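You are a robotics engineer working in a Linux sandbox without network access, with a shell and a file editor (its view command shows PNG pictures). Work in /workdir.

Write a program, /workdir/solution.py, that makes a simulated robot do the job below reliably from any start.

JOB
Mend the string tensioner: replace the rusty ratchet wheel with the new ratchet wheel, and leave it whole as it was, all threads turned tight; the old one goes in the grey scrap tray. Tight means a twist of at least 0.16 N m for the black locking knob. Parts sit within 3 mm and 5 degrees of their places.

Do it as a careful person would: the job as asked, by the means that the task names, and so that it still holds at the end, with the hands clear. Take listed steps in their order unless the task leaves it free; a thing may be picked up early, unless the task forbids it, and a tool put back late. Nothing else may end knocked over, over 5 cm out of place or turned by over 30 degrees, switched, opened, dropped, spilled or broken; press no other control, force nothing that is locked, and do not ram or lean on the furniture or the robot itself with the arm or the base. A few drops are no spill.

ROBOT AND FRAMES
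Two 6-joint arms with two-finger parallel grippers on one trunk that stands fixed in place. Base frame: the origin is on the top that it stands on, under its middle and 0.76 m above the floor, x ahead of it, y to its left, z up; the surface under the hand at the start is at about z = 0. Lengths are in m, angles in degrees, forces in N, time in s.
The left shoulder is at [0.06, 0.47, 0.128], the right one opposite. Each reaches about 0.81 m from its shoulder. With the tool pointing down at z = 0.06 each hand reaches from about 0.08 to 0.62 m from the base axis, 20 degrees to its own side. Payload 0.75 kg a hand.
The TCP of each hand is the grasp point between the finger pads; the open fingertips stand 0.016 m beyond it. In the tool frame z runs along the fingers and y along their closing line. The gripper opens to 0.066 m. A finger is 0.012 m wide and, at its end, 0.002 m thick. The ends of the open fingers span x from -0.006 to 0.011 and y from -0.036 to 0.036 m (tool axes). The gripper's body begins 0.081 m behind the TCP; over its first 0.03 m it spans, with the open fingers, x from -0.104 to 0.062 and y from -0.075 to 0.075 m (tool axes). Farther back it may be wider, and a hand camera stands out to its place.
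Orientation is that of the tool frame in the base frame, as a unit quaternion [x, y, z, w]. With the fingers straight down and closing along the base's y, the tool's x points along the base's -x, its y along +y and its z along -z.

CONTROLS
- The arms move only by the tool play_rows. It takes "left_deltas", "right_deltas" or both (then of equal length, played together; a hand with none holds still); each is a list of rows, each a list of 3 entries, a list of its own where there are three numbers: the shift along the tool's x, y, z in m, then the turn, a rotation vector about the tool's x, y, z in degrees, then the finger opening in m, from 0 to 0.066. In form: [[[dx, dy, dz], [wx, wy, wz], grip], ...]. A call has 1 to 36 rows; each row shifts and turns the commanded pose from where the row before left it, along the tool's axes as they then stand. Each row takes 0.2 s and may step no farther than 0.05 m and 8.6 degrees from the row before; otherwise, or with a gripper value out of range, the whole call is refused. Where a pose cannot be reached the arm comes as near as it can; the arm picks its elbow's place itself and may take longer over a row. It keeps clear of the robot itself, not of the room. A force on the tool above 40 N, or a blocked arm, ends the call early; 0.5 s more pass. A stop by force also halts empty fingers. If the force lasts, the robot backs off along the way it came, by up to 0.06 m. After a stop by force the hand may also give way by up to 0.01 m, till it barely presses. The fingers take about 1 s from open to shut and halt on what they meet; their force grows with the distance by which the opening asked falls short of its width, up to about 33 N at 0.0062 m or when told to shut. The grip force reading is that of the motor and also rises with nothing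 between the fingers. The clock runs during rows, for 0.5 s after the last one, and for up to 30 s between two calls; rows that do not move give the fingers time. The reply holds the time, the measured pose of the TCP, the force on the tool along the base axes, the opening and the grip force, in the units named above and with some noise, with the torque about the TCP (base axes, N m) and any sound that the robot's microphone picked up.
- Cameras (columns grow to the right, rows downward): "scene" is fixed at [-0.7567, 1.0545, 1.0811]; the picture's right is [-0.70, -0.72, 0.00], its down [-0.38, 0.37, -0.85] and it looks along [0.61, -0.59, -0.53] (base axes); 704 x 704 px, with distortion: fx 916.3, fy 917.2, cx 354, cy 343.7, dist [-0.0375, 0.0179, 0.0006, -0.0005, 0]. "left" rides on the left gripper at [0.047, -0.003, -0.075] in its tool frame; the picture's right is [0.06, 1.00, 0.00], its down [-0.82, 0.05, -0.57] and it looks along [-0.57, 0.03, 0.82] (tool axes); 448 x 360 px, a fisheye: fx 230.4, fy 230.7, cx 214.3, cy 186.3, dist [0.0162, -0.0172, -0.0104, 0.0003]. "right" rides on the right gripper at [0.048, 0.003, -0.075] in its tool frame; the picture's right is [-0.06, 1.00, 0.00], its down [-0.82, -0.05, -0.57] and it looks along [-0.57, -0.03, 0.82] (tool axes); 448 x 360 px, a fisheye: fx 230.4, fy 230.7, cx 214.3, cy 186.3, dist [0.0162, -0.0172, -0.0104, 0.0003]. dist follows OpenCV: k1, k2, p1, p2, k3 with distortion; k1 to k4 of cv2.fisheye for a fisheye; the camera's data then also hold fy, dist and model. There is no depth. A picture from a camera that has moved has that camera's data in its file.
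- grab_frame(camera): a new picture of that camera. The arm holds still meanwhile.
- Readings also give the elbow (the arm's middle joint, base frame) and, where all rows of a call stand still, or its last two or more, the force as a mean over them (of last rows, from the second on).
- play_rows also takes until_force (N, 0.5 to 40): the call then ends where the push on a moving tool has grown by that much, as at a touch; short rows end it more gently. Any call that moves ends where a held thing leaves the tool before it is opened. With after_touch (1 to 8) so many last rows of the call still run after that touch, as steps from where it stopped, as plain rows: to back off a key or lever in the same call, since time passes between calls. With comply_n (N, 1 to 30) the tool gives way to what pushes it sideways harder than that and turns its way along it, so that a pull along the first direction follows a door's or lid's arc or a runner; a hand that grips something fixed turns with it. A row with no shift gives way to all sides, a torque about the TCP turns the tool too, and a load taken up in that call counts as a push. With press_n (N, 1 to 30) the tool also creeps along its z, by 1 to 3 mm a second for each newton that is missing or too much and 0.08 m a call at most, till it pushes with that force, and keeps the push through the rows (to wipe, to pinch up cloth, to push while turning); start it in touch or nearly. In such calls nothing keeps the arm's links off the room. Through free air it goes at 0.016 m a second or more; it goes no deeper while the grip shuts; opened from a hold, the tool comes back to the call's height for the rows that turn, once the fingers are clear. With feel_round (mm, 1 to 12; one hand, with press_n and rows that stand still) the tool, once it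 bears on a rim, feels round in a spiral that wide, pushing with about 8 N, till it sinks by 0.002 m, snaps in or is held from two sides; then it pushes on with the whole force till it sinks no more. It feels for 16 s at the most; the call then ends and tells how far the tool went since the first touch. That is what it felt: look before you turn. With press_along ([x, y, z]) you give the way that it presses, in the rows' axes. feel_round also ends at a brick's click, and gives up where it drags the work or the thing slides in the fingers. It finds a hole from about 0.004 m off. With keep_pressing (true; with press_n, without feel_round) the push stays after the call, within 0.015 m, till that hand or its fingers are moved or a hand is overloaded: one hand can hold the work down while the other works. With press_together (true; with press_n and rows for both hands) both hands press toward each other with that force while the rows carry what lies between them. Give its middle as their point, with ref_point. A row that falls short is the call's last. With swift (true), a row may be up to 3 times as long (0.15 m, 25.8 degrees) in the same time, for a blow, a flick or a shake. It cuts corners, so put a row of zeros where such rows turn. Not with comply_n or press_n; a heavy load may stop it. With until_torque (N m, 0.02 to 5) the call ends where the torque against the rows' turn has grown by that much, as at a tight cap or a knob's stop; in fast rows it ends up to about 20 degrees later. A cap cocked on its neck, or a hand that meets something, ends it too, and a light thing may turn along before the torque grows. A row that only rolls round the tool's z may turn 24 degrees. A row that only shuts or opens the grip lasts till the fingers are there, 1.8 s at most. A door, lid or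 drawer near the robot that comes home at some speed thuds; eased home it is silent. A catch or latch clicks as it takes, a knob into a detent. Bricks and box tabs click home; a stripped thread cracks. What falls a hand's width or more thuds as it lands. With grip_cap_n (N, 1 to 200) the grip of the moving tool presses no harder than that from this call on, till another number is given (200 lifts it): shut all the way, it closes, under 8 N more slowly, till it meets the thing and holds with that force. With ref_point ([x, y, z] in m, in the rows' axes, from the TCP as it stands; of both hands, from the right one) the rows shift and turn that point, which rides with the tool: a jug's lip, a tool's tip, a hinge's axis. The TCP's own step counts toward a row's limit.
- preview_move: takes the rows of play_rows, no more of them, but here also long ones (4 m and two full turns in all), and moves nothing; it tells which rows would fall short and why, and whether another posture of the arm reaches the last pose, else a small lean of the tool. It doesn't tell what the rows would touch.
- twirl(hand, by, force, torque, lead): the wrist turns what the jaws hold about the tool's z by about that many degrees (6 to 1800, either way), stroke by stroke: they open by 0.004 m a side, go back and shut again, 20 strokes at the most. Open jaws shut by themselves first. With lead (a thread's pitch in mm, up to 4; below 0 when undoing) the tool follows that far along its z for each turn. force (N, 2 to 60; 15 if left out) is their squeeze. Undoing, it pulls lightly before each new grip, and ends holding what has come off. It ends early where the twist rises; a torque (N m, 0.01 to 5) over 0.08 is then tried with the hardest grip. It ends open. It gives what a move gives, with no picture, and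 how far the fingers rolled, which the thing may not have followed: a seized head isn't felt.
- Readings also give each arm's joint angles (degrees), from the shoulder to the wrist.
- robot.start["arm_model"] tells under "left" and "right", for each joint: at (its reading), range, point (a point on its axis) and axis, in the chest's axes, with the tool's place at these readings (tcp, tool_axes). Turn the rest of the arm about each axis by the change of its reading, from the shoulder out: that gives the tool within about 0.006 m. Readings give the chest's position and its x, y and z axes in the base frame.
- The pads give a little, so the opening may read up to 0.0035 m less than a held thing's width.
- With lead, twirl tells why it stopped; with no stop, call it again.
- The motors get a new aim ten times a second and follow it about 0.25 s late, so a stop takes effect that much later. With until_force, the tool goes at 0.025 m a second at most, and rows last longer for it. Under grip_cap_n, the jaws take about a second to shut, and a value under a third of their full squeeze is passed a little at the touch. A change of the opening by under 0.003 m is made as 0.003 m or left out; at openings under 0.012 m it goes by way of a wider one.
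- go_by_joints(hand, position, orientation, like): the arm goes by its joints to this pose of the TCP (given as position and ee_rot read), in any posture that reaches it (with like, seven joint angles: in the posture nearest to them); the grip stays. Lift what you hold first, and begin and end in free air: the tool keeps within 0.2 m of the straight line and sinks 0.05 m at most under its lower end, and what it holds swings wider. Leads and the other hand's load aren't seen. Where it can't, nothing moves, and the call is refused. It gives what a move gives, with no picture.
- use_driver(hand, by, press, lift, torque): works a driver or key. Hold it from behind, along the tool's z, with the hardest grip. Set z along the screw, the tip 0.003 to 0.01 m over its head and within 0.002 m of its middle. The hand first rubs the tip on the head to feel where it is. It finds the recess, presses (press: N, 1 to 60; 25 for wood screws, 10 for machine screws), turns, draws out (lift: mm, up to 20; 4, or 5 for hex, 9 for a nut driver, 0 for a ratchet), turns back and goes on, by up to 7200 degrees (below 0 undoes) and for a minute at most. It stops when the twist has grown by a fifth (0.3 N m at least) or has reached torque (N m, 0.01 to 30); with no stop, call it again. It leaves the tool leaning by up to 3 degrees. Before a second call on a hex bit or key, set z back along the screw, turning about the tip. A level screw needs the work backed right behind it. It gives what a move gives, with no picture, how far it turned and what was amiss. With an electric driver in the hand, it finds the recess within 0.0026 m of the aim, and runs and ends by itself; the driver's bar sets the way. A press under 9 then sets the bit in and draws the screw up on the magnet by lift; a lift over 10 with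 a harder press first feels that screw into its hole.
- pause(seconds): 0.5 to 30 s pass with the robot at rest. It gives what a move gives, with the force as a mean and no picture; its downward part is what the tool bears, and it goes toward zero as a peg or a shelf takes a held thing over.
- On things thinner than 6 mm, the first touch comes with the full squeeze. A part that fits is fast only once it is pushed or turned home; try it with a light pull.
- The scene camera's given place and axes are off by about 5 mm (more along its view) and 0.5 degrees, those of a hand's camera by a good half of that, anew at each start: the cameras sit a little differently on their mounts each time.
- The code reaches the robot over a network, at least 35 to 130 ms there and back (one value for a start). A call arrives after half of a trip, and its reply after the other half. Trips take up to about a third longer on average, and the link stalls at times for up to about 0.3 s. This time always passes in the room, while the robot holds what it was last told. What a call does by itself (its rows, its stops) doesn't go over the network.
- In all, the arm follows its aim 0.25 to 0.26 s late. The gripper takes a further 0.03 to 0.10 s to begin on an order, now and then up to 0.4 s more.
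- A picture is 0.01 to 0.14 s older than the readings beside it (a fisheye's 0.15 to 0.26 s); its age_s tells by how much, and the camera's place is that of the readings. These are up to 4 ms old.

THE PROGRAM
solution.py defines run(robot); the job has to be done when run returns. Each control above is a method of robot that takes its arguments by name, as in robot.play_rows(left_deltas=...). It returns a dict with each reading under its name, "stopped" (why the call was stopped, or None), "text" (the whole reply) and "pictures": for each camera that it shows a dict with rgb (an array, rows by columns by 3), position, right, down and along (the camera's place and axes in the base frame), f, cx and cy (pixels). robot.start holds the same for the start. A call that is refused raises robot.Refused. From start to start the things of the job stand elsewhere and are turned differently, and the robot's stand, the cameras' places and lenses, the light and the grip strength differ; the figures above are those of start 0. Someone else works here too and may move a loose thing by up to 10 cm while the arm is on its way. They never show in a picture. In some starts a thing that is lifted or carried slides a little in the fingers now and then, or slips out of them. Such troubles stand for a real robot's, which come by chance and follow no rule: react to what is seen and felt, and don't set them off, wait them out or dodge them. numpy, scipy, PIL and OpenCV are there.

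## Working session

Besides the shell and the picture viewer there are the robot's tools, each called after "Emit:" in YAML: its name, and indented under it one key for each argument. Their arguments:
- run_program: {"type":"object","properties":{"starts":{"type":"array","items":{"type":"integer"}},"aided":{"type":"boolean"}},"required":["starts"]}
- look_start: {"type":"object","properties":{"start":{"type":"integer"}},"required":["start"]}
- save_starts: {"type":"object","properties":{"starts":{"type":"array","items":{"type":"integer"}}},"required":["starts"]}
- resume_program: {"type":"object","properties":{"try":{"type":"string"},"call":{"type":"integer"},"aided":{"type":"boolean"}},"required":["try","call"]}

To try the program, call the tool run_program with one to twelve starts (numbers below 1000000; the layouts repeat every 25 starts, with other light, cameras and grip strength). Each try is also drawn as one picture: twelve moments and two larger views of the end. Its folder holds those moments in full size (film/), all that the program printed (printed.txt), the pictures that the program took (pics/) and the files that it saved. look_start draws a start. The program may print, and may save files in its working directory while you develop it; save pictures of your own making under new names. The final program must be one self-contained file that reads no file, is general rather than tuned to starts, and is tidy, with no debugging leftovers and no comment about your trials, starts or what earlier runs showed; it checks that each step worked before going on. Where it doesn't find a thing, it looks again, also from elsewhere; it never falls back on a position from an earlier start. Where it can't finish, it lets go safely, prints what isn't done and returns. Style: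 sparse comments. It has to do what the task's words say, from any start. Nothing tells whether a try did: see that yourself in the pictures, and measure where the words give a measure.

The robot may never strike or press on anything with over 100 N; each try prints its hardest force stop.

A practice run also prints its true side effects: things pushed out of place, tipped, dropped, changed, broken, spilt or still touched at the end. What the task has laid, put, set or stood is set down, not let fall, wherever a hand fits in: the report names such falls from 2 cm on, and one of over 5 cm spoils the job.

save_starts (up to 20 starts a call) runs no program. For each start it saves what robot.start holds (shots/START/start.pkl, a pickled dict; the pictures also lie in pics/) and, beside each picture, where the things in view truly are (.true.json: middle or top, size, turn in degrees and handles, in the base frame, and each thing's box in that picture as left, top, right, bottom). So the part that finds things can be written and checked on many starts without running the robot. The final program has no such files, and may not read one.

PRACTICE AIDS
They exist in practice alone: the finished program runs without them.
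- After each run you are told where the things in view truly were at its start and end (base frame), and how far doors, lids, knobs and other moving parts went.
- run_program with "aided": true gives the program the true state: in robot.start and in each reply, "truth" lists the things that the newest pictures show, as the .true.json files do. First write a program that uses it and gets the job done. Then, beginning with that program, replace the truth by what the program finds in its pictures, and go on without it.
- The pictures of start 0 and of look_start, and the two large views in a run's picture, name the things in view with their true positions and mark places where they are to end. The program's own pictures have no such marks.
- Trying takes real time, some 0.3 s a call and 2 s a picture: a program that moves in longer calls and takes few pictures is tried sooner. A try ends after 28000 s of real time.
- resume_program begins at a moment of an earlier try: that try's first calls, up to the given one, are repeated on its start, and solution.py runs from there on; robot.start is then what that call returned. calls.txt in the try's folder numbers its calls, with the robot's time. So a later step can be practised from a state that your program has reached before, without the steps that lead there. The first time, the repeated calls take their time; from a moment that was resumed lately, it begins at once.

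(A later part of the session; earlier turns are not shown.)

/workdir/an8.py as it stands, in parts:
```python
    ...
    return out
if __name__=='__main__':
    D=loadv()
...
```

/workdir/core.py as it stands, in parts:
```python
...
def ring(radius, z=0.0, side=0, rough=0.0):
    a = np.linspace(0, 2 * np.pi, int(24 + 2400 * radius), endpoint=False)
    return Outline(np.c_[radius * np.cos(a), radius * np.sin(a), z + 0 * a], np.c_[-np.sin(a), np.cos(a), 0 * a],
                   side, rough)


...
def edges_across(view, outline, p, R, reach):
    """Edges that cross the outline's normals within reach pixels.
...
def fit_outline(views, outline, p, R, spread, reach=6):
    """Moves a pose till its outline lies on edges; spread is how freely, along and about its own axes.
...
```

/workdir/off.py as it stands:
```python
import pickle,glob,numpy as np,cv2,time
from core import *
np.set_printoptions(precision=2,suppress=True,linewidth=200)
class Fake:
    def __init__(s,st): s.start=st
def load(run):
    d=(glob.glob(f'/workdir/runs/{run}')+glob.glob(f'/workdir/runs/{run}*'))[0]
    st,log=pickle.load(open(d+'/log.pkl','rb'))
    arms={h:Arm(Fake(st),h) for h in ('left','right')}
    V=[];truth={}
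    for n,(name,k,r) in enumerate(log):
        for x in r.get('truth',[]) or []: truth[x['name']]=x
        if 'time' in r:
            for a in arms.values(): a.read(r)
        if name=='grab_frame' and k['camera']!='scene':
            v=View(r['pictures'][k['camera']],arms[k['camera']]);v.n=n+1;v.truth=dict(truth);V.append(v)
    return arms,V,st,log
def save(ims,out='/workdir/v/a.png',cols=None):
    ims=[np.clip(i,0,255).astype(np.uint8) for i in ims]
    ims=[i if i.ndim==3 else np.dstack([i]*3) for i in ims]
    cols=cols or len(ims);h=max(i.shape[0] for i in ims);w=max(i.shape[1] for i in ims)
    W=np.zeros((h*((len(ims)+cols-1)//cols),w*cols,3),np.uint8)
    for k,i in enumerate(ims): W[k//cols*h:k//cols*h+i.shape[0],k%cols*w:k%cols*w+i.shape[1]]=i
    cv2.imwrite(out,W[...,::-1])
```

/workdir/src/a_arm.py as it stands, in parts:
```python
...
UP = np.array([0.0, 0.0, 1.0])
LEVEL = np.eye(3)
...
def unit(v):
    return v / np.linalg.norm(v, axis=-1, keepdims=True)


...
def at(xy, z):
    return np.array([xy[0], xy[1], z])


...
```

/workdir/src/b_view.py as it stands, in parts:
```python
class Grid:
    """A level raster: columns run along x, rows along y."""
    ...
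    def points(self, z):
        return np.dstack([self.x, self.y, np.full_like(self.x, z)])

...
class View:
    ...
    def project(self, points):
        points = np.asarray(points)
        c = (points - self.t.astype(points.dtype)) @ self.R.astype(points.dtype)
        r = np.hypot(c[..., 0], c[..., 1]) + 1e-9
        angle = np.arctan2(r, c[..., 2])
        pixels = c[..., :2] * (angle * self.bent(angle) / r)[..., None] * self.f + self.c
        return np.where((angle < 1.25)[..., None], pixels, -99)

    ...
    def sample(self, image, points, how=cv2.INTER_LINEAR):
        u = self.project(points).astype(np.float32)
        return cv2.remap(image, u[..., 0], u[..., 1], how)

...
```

```bash
cd /workdir && cat > an17.py <<'E'
from off import *
D=pickle.load(open('v/D.pkl','rb'));S=pickle.load(open('v/S.pkl','rb'));V=D['010'];W=D['009'];K=D['008'];F=D['005']
def draw(v,o,p,R,half=None,size=300):
    P=p+o.points@R.T;u=v.project(P);c=v.project(p);half=half or int(np.abs(u-c).max()*1.25)
    s=size/(2*half);M=np.array([[s,0,size/2-s*c[0]],[0,s,size/2-s*c[1]]])
    im=cv2.warpAffine(255*(v.rgb/255)**.7,M,(size,size),flags=cv2.INTER_CUBIC)
    e=edges_across(v,o,p,R,2)
    if e:
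        for x in u[e[4]]: cv2.circle(im,tuple(np.round(M@np.r_[x,1]).astype(int).tolist()),0,(0,255,0),-1)
    return im
def refine(name,build,g,groups,free,show=6):
    g=np.array(g)/1000;T=1e-6;P=[]
    for vs,p,sz in groups: P.append(np.array(p,float))
    for it in range(6):
        rows=[];rhs=[];n=len(g);o=build(g)
        for k,(vs,_,sz) in enumerate(groups):
            if it<2: P[k]=fit_outline(vs,o,P[k],LEVEL,[.003,.003,sz,0,0,0],reach=8)[0]
            for v in vs:
                e=edges_across(v,o,P[k],LEVEL,4)
                if not e: continue
                J,rough,pl,st,idx=e;wd=np.hypot(1.5 if it<3 else .8,rough)
                pull=st*np.exp(-.5*(pl/wd[:,None])**2);m=pull.sum(1)+1e-9;off=(pull*pl).sum(1)/m;w=np.sqrt(m/(m+.15))/wd
                G=np.stack([((build(g+1e-8*e).points-o.points)[idx]/1e-8*J[:,:3]).sum(1) for e in np.eye(n)],1)
                M=np.zeros((len(off),n+3*len(groups)));M[:,:n]=G;M[:,n+3*k:n+3*k+3]=J[:,:3]
                rows.append(M*w[:,None]);rhs.append(off*w)
            M=np.zeros((1,n+3*len(groups)));M[0,n+3*k+2]=1/sz*3;rows.append(M);rhs.append([(groups[k][1][2]-P[k][2])/sz*3])
        M=np.zeros((n,n+3*len(groups)));M[:,:n]=np.diag([1e3 if f else 1e8 for f in free]);rows.append(M);rhs.append(np.zeros(n))
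        x=np.linalg.lstsq(np.vstack(rows),np.concatenate(rhs),rcond=None)[0];g=g+x[:n]
        for k in range(len(P)): P[k]=P[k]+x[n+3*k:n+3*k+3]
    print(name,g*1000);o=build(g)
    print('   ',[(np.round(p*1000,1).tolist(),round(fit_outline(gr[0],o,p,LEVEL,[1e-5]*3+[0]*3)[2],2)) for p,gr in zip(P,groups)])
    return [draw(gr[0][-1],o,p,LEVEL) for p,gr in list(zip(P,groups))[:show]]
def rg(r,z,side,rough=0,n=60):
    o=ring((n-24+.5)/2400,0,side,rough);o.points=unit(o.points)*r+UP*z;return o
c=np.array([.2385,-.0538]);Z=.0004
def hand(v,dz): return ([v],at(v.tool_p,v.tool_p[2]+dz),.003)
def cloth(vs,z): return (vs,at(vs[0].tool_p,z),Z)
if __name__=='__main__':
  ims=[]
  ims+=refine('knob',lambda g:rg(g[0],0,-1)+rg(g[1],g[2],1),[16.5,16,-20],[(F[3:10],at(c,.133),Z),([W[1],V[41],V[2]][::-1],at(W[0].tool_p,.025),Z),hand(K[11],-.0025),hand(W[0],-.002)]+[(S[s]['right'][4:],p,Z) for s,p in((8,[.1998,-.0855,.133]),(15,[.192,.039,.133]))],[1,1,1])
  ims+=refine('red',lambda g:rg(g[0],0,0,n=36)+rg(g[1],0,-1)+rg(g[2],g[3],1),[5.3,25.5,25.5,-13],[(W[2:4],at(c,.107),Z),cloth([V[2],V[10]][::-1],.018),hand(W[5],-.002),hand(V[0],-.002),cloth([V[1]],.018),([V[8],V[9]],at(V[1].tool_p,.018),Z)],[1,1,1,1])
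  ims+=refine('collar',lambda g:rg(g[0],0,0,n=36)+rg(g[1],0,-1)+rg(g[2],g[3],1),[5.3,13,13,-16],[(V[3:6],at(c,.089),Z),cloth([V[10]],.016),hand(V[7],-.001),hand(V[8],-.001),cloth([V[9]],.016),([V[41]],at(V[9].tool_p,.016),Z)],[1,1,1,0])
  ims+=refine('blue',lambda g:rg(g[0],0,0,n=36)+rg(g[1],0,-1)+rg(g[2],g[3],1),[5.3,24,24,-8],[(V[11:14],at(c,.073),Z),cloth([V[18]],.014),hand(V[15],-.003),hand(V[16],-.003),cloth([V[17]],.014),([V[41]],at(V[17].tool_p,.014),Z)],[1,1,1,1])
  save(ims,cols=6);ims=[]
  ims+=refine('brass',lambda g:rg(g[0],0,0,n=36)+rg(g[1],g[5],0)+rg(g[2],g[3],0)+rg(g[4],-.014,1),[5.3,19.5,24,-7,24,-.5],[(V[19:22],at(c,.059),Z),cloth([V[26]],.014),hand(V[23],-.002),hand(V[24],-.002),cloth([V[25]],.014),([V[41],D['011'][4]],at(V[25].tool_p,.014),Z)],[1]*6)
  W2=[(V[27:33],at(c,.045),Z),hand(V[34],-.002),([V[36]],at(V[36].tool_p,.019),Z),(V[42:52],[.217,.2477,.023],Z),(V[50:51],[.217,.2477,.023],Z),(V[46:47],[.217,.2477,.023],Z)]
  ims+=refine('wheel',lambda g:rg(g[0],0,0,n=36)+rg(g[1],0,0)+rg(g[2],g[3],0,.001),[5.2,13.7,24.3,-4.5],W2,[1]*4)
  ims+=refine('boss',lambda g:rg(g[0],0,0),[17],[(V[37:41]+D['011'][3:],at(c,.03),.002)],[1])
  save(ims,'v/b.png',cols=6)
E
python3 an17.py
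```

```text
knob [ 16.53  16.12 -17.56]
    [([238.0, -53.3, 132.8], 0.7), ([139.5, -240.2, 25.3], 0.67), ([236.4, -113.6, 198.4], 0.69), ([139.7, -240.4, 25.0], 0.65), ([199.7, -85.4, 133.0], 0.7), ([191.9, 39.1, 132.9], 0.77)]
red [  5.28  25.42  25.61 -12.64]
    [([238.1, -53.3, 107.1], 0.66), ([49.8, -289.4, 17.9], 0.31), ([238.6, -53.1, 139.3], 0.81), ([130.3, -318.1, 34.2], 0.86), ([130.4, -318.3, 18.0], 0.84), ([130.0, -318.3, 18.1], 0.73)]
collar [  5.3   12.78  12.88 -16.  ]
    [([238.6, -53.8, 89.0], 0.7), ([49.8, -288.7, 16.0], 0.88), ([238.0, -53.0, 153.7], 0.85), ([47.9, -289.6, 30.9], 0.71), ([49.8, -288.5, 16.0], 0.76), ([49.7, -289.3, 16.0], 0.82)]
blue [ 5.28 23.67 23.8  -9.95]
    [([238.7, -53.8, 73.1], 0.68), ([49.4, -208.7, 14.0], 0.82), ([238.7, -54.9, 152.2], 0.83), ([48.5, -209.8, 26.7], 0.87), ([49.5, -209.0, 13.9], 0.86), ([49.4, -209.2, 14.0], 0.86)]
brass [ 5.28 19.32 23.9  -4.82 23.56  0.59]
    [([238.3, -53.4, 58.9], 0.54), ([109.3, -148.3, 14.0], 0.64), ([239.4, -53.1, 151.3], 0.66), ([109.0, -149.2, 30.0], 0.7), ([108.9, -148.3, 14.2], 0.74), ([109.6, -148.4, 14.0], 0.69)]
wheel [ 5.07 13.39 25.02 -4.31]
    [([238.5, -53.7, 44.8], 0.45), ([239.5, -53.6, 151.6], 0.53), ([318.4, -305.6, 19.0], 0.64), ([216.5, 248.1, 23.0], 0.61), ([216.4, 248.1, 23.0], 0.61), ([216.3, 248.1, 23.0], 0.56)]
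boss [17.93]
    [([238.4, -53.3, 30.0], 0.59)]
```

View /workdir/v/a.png

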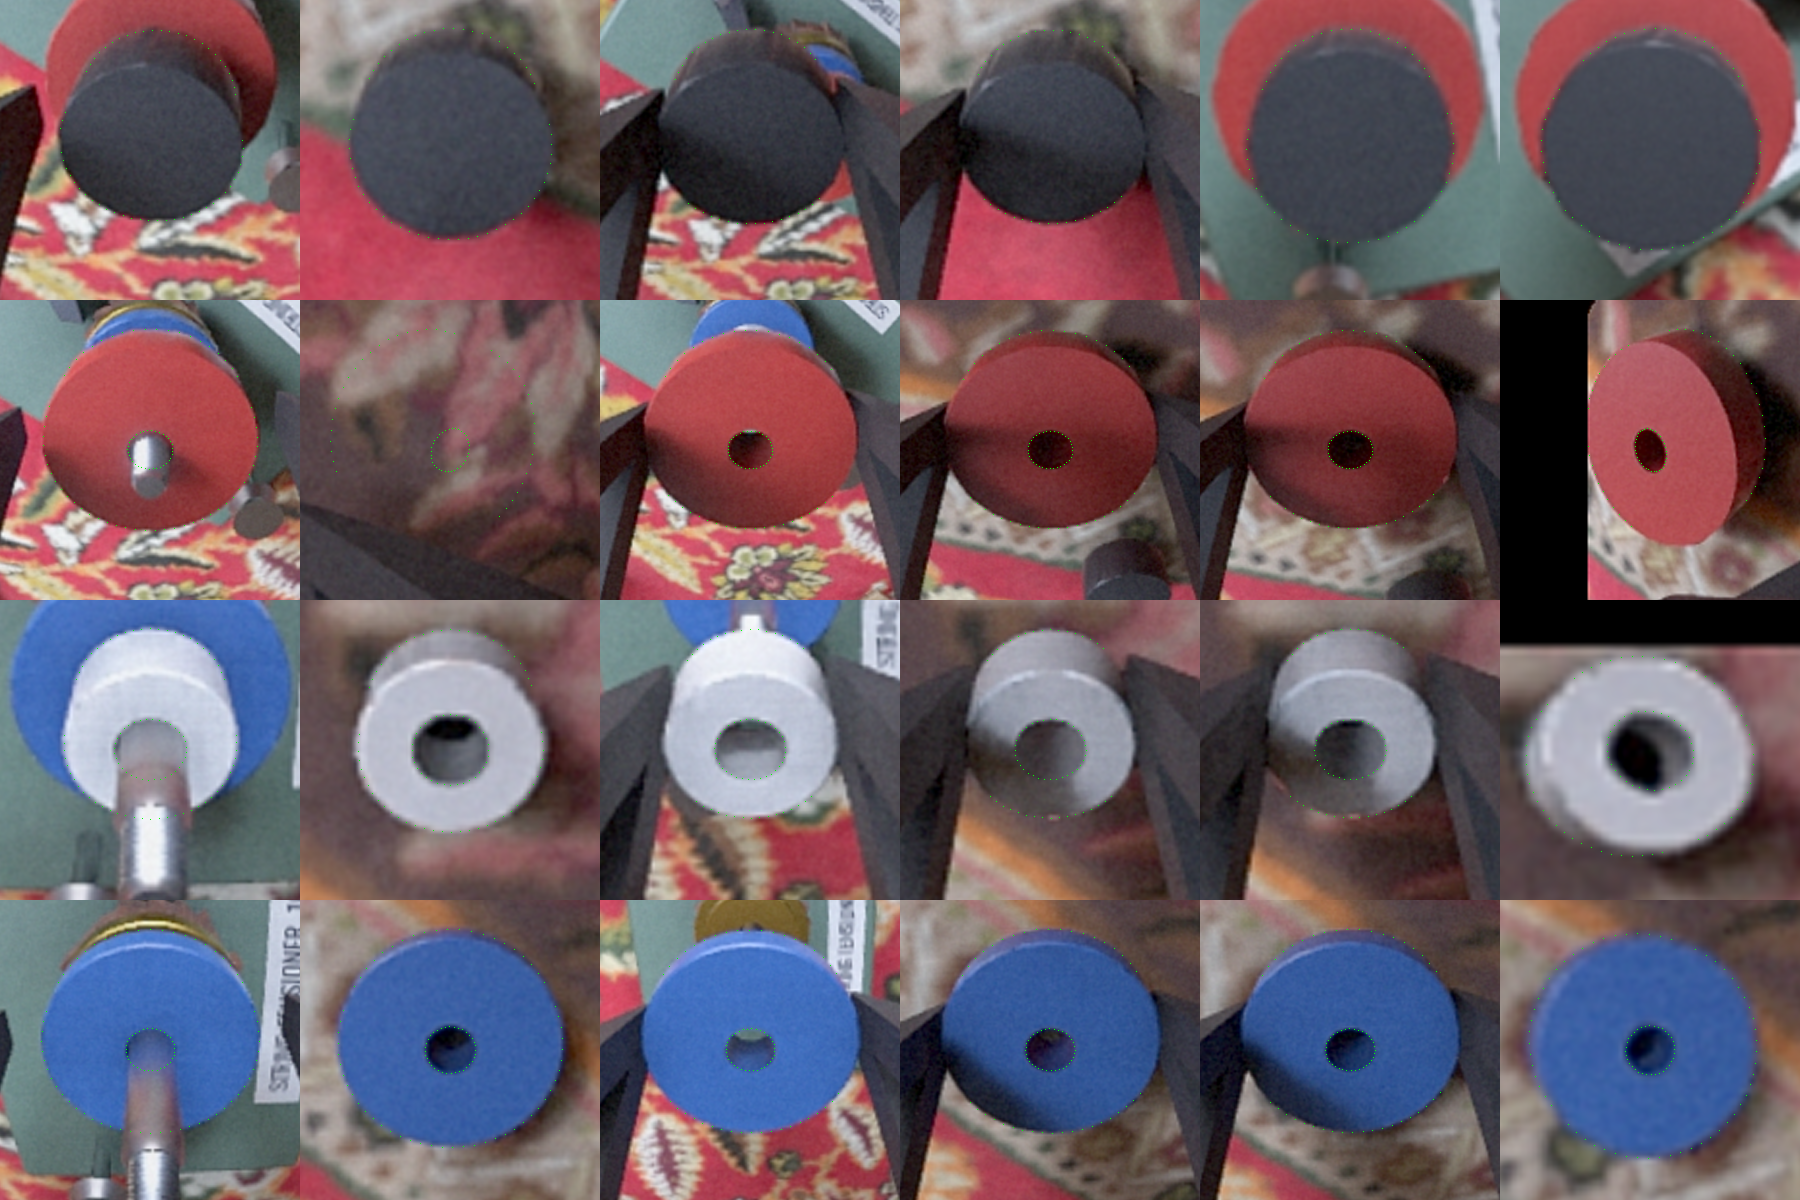

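View /workdir/v/b.png

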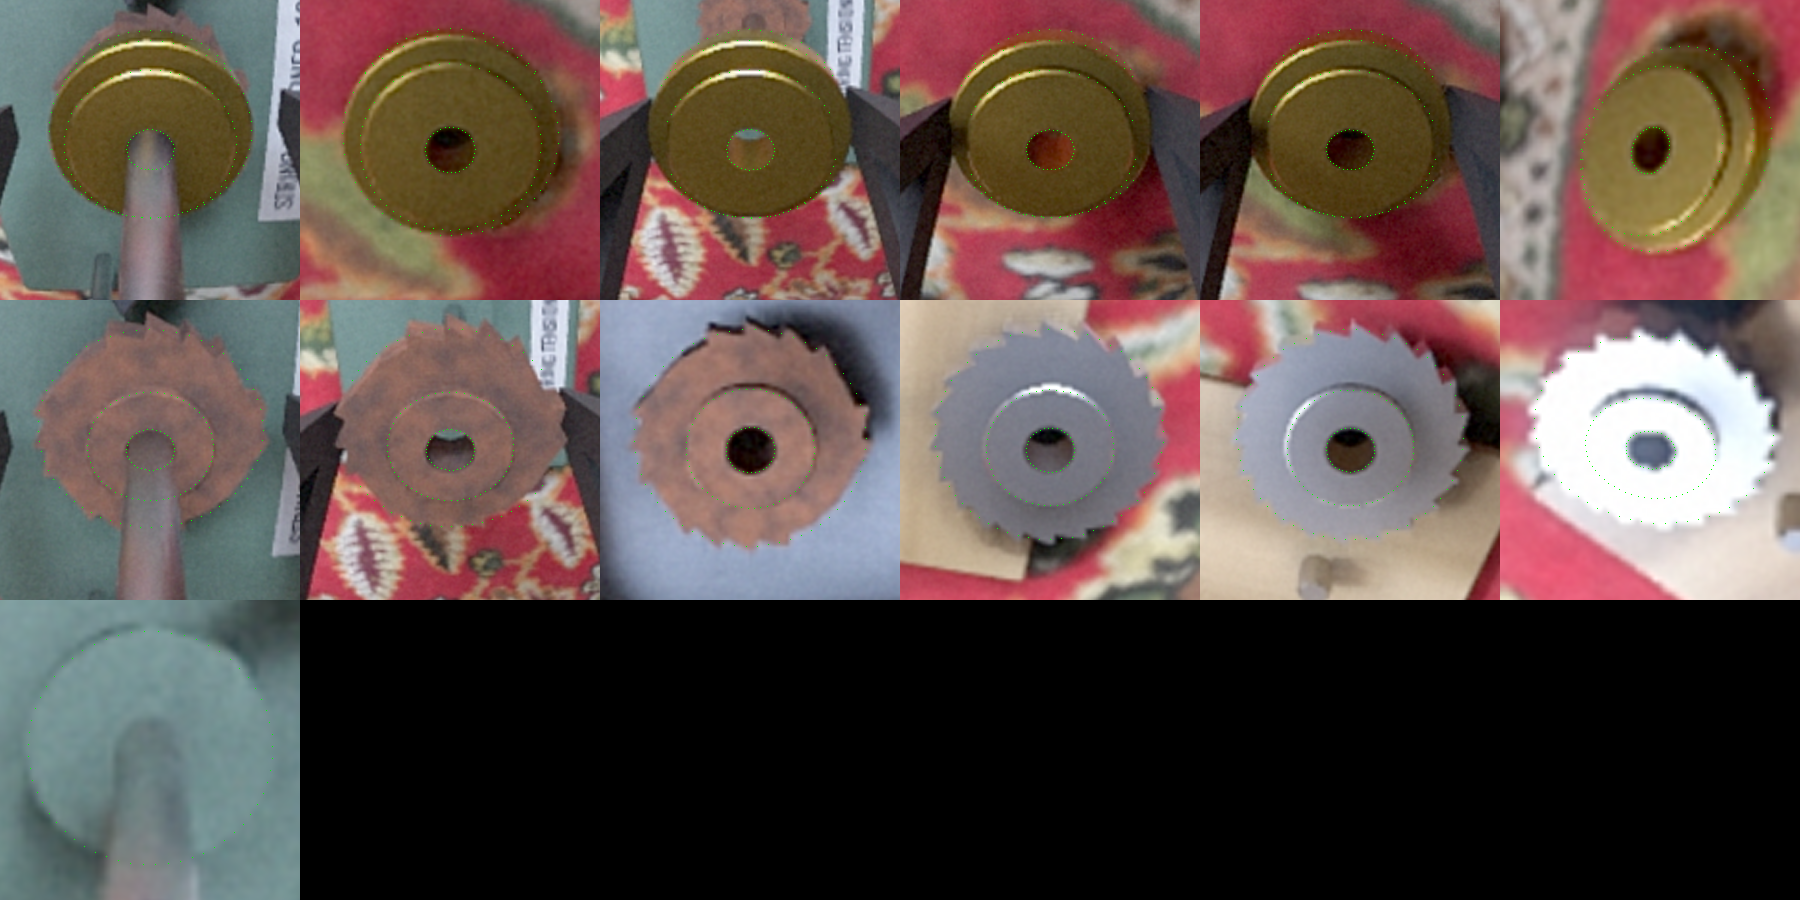

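```bash
cd /workdir && cat > an18.py <<'E'
from off import *
S=pickle.load(open('v/S.pkl','rb'))
ims=[]
for s,d in S.items():
    V=d['left'];t=V[-1].truth['new ratchet wheel'];print(s,t['centre'],t['tilt'])
    for v in V:
        c=v.project(np.array(t['centre']));half=np.linalg.norm(v.project(np.array(t['centre'])+[.05,0,0])-c)*1.2;size=200
        k=size/(2*half);M=np.array([[k,0,size/2-k*c[0]],[0,k,size/2-k*c[1]]])
        ims.append(cv2.warpAffine(v.rgb,M,(size,size),flags=cv2.INTER_CUBIC))
save(ims,cols=8)
E
python3 an18.py
```

```text
2 [0.198, 0.234, 0.015] 17
8 [0.17, 0.236, 0.014] 15
15 [0.143, 0.269, 0.013] 14
24 [0.223, 0.224, 0.016] 0
3 [0.16, 0.214, 0.016] 0
22 [0.198, 0.281, 0.016] 0
17 [0.295, 0.156, 0.014] 16
```

View /workdir/v/a.png

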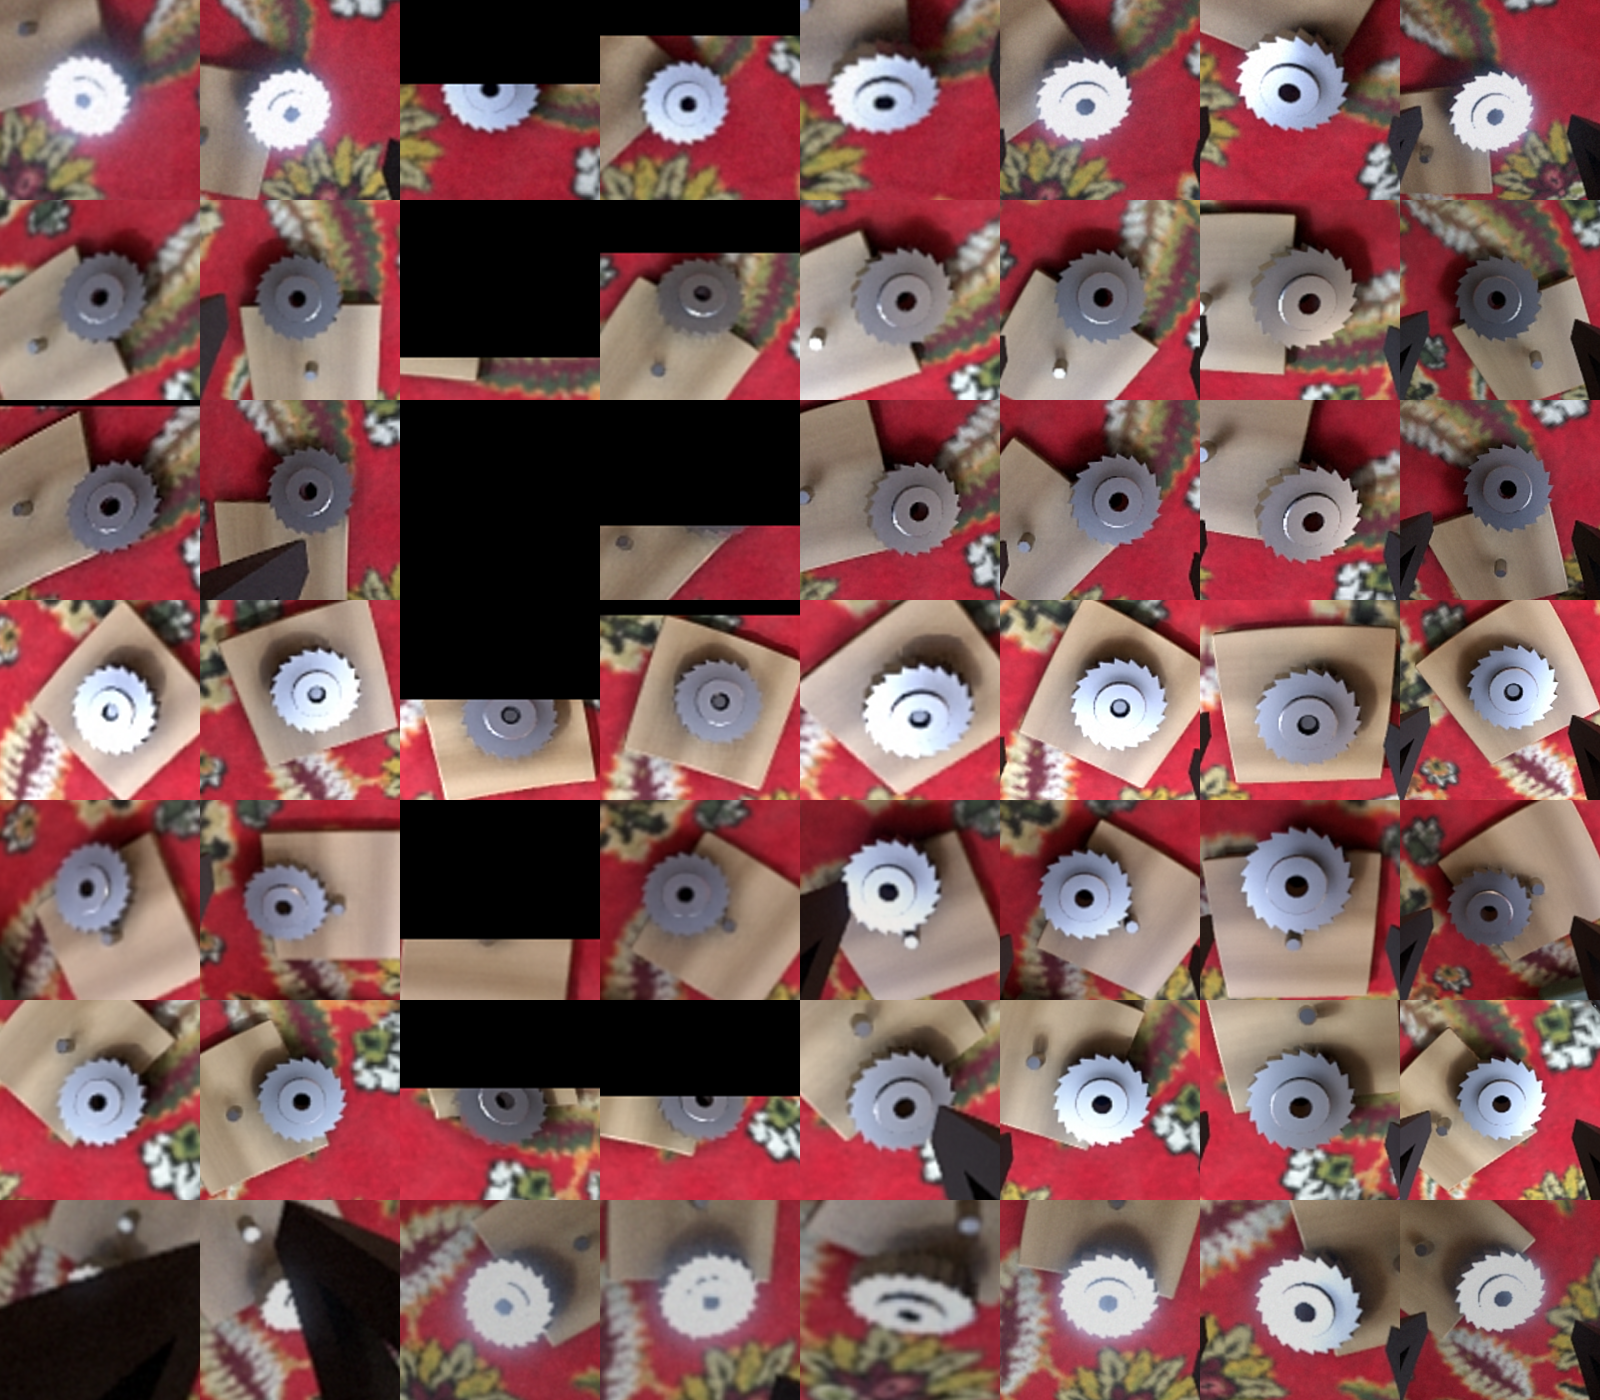

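```bash
cd /workdir && cat > an19.py <<'E'
from off import *
D=pickle.load(open('v/D.pkl','rb'));S=pickle.load(open('v/S.pkl','rb'));V=D['010']
M=np.array([[1,-1,0],[1,1,-2]]).T/[2**.5,6**.5]
def col(v,p,r):
    P=(p+ring(r).points)[None];ok=v.sample(v.free,P,0)[0]>0
    if ok.mean()<.6: return None
    c=np.median(v.sample(v.rgb,P)[0][ok],0);return np.r_[np.log(c+12)@M,c.mean()/np.median(v.gray)]
def show(n,L):
    L=np.array([x for x in L if x is not None]);print(n,len(L),'med',np.median(L,0),'min',L.min(0),'max',L.max(0))
K={2:(208.6,-25.2),8:(199.8,-85.5),15:(192,39),24:(169.2,-109),3:(164,24.7),22:(148.2,-66.7),17:(311.2,-120)}
show('knob',[col(v,at(np.array(K[s])/1000,.133),.01) for s in S for v in S[s]['right']])
show('red',[col(v,at(np.array(K[s])/1000,.107),.023) for s in S for v in S[s]['right'][-2:]]+[col(v,np.array([.1302,-.3183,.018]),.015) for v in V])
show('collar',[col(v,np.array([.0498,-.2887,.016]),.009) for v in V[9:42]]+[col(v,np.array([.2385,-.0537,.089]),.009) for v in V[3:6]])
show('blue',[col(v,np.array([.0494,-.2088,.014]),.015) for v in V[17:42]]+[col(v,np.array([.2385,-.0537,.073]),.015) for v in V[11:14]])
show('brass',[col(v,np.array([.1093,-.1483,.014]),.013) for v in V[25:42]+D['011']]+[col(v,np.array([.2385,-.0537,.059]),.013) for v in V[19:22]])
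show('rusty',[col(v,np.array([.2385,-.0537,.041]),.019) for v in V[27:33]]+[col(V[36],np.array([.3184,-.3056,.015]),.019)])
L=[]
for s in S:
    vs=S[s]['left'];t=np.array(vs[-1].truth['new ratchet wheel']['centre'])
    best=max((fit_outline(vs[-3:],ring(.0051)+ring(.0134)+ring(.0245,-.0043,0,.001),t+[dx,dy,.007],LEVEL,[.004]*3+[.2,.2,0],reach=10) for dx in(-.008,0,.008) for dy in(-.008,0,.008)),key=lambda f:f[2])
    print(s,best[0]*1000,np.degrees(np.arccos(best[1][2,2])).round(1),round(best[2],2))
    L+=[col(v,best[0]-UP*.004,.019) for v in vs]
show('new',L)
show('base',[col(v,at(np.array(K[s])/1000,.02),.04) for s in S for v in S[s]['right']])
v=V[45];pl=v.sample(v.rgb,Grid((0.1,0.1),(0.3,0.2),.002).points(0)).reshape(-1,3);pl=pl[(pl[:,0]>2*pl[:,1])];print('carpet',np.median(np.log(pl+12)@M,0))
E
python3 an19.py
```

```text
knob 44 med [-0.03 -0.14  0.59] min [-0.07 -0.18  0.23] max [ 0.05 -0.03  1.11]
red 23 med [0.67 0.32 1.2 ] min [ 0.06 -0.08  0.63] max [0.8  0.4  1.83]
collar 6 med [-0.03 -0.1   2.77] min [-0.04 -0.11  2.63] max [-0.01 -0.09  3.2 ]
blue 14 med [-0.4  -0.8   1.27] min [-0.43 -0.82  1.15] max [-0.39 -0.79  1.49]
brass 17 med [0.19 0.78 0.61] min [0.14 0.67 0.46] max [0.21 0.83 0.81]
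rusty 7 med [0.23 0.2  1.12] min [0.21 0.17 1.02] max [0.24 0.21 1.25]
2 [192.19 228.53  22.93] 15.8 0.55
8 [169.45 239.91  21.39] 14.0 0.58
15 [151.49 274.6   20.52] 12.1 0.59
24 [232.59 228.51  22.94] 2.8 0.55
3 [150.86 213.25  22.92] 2.7 0.57
22 [198.84 281.22  23.35] 1.6 0.59
17 [297.88 158.67  21.44] 13.1 0.54
new 48 med [-0.01 -0.1   2.01] min [-0.06 -0.16  0.97] max [0.05 0.03 3.74]
base 53 med [-0.1  -0.1   1.22] min [-0.22 -0.21  0.56] max [0.32 0.15 1.49]
carpet [0.81 0.27]
```

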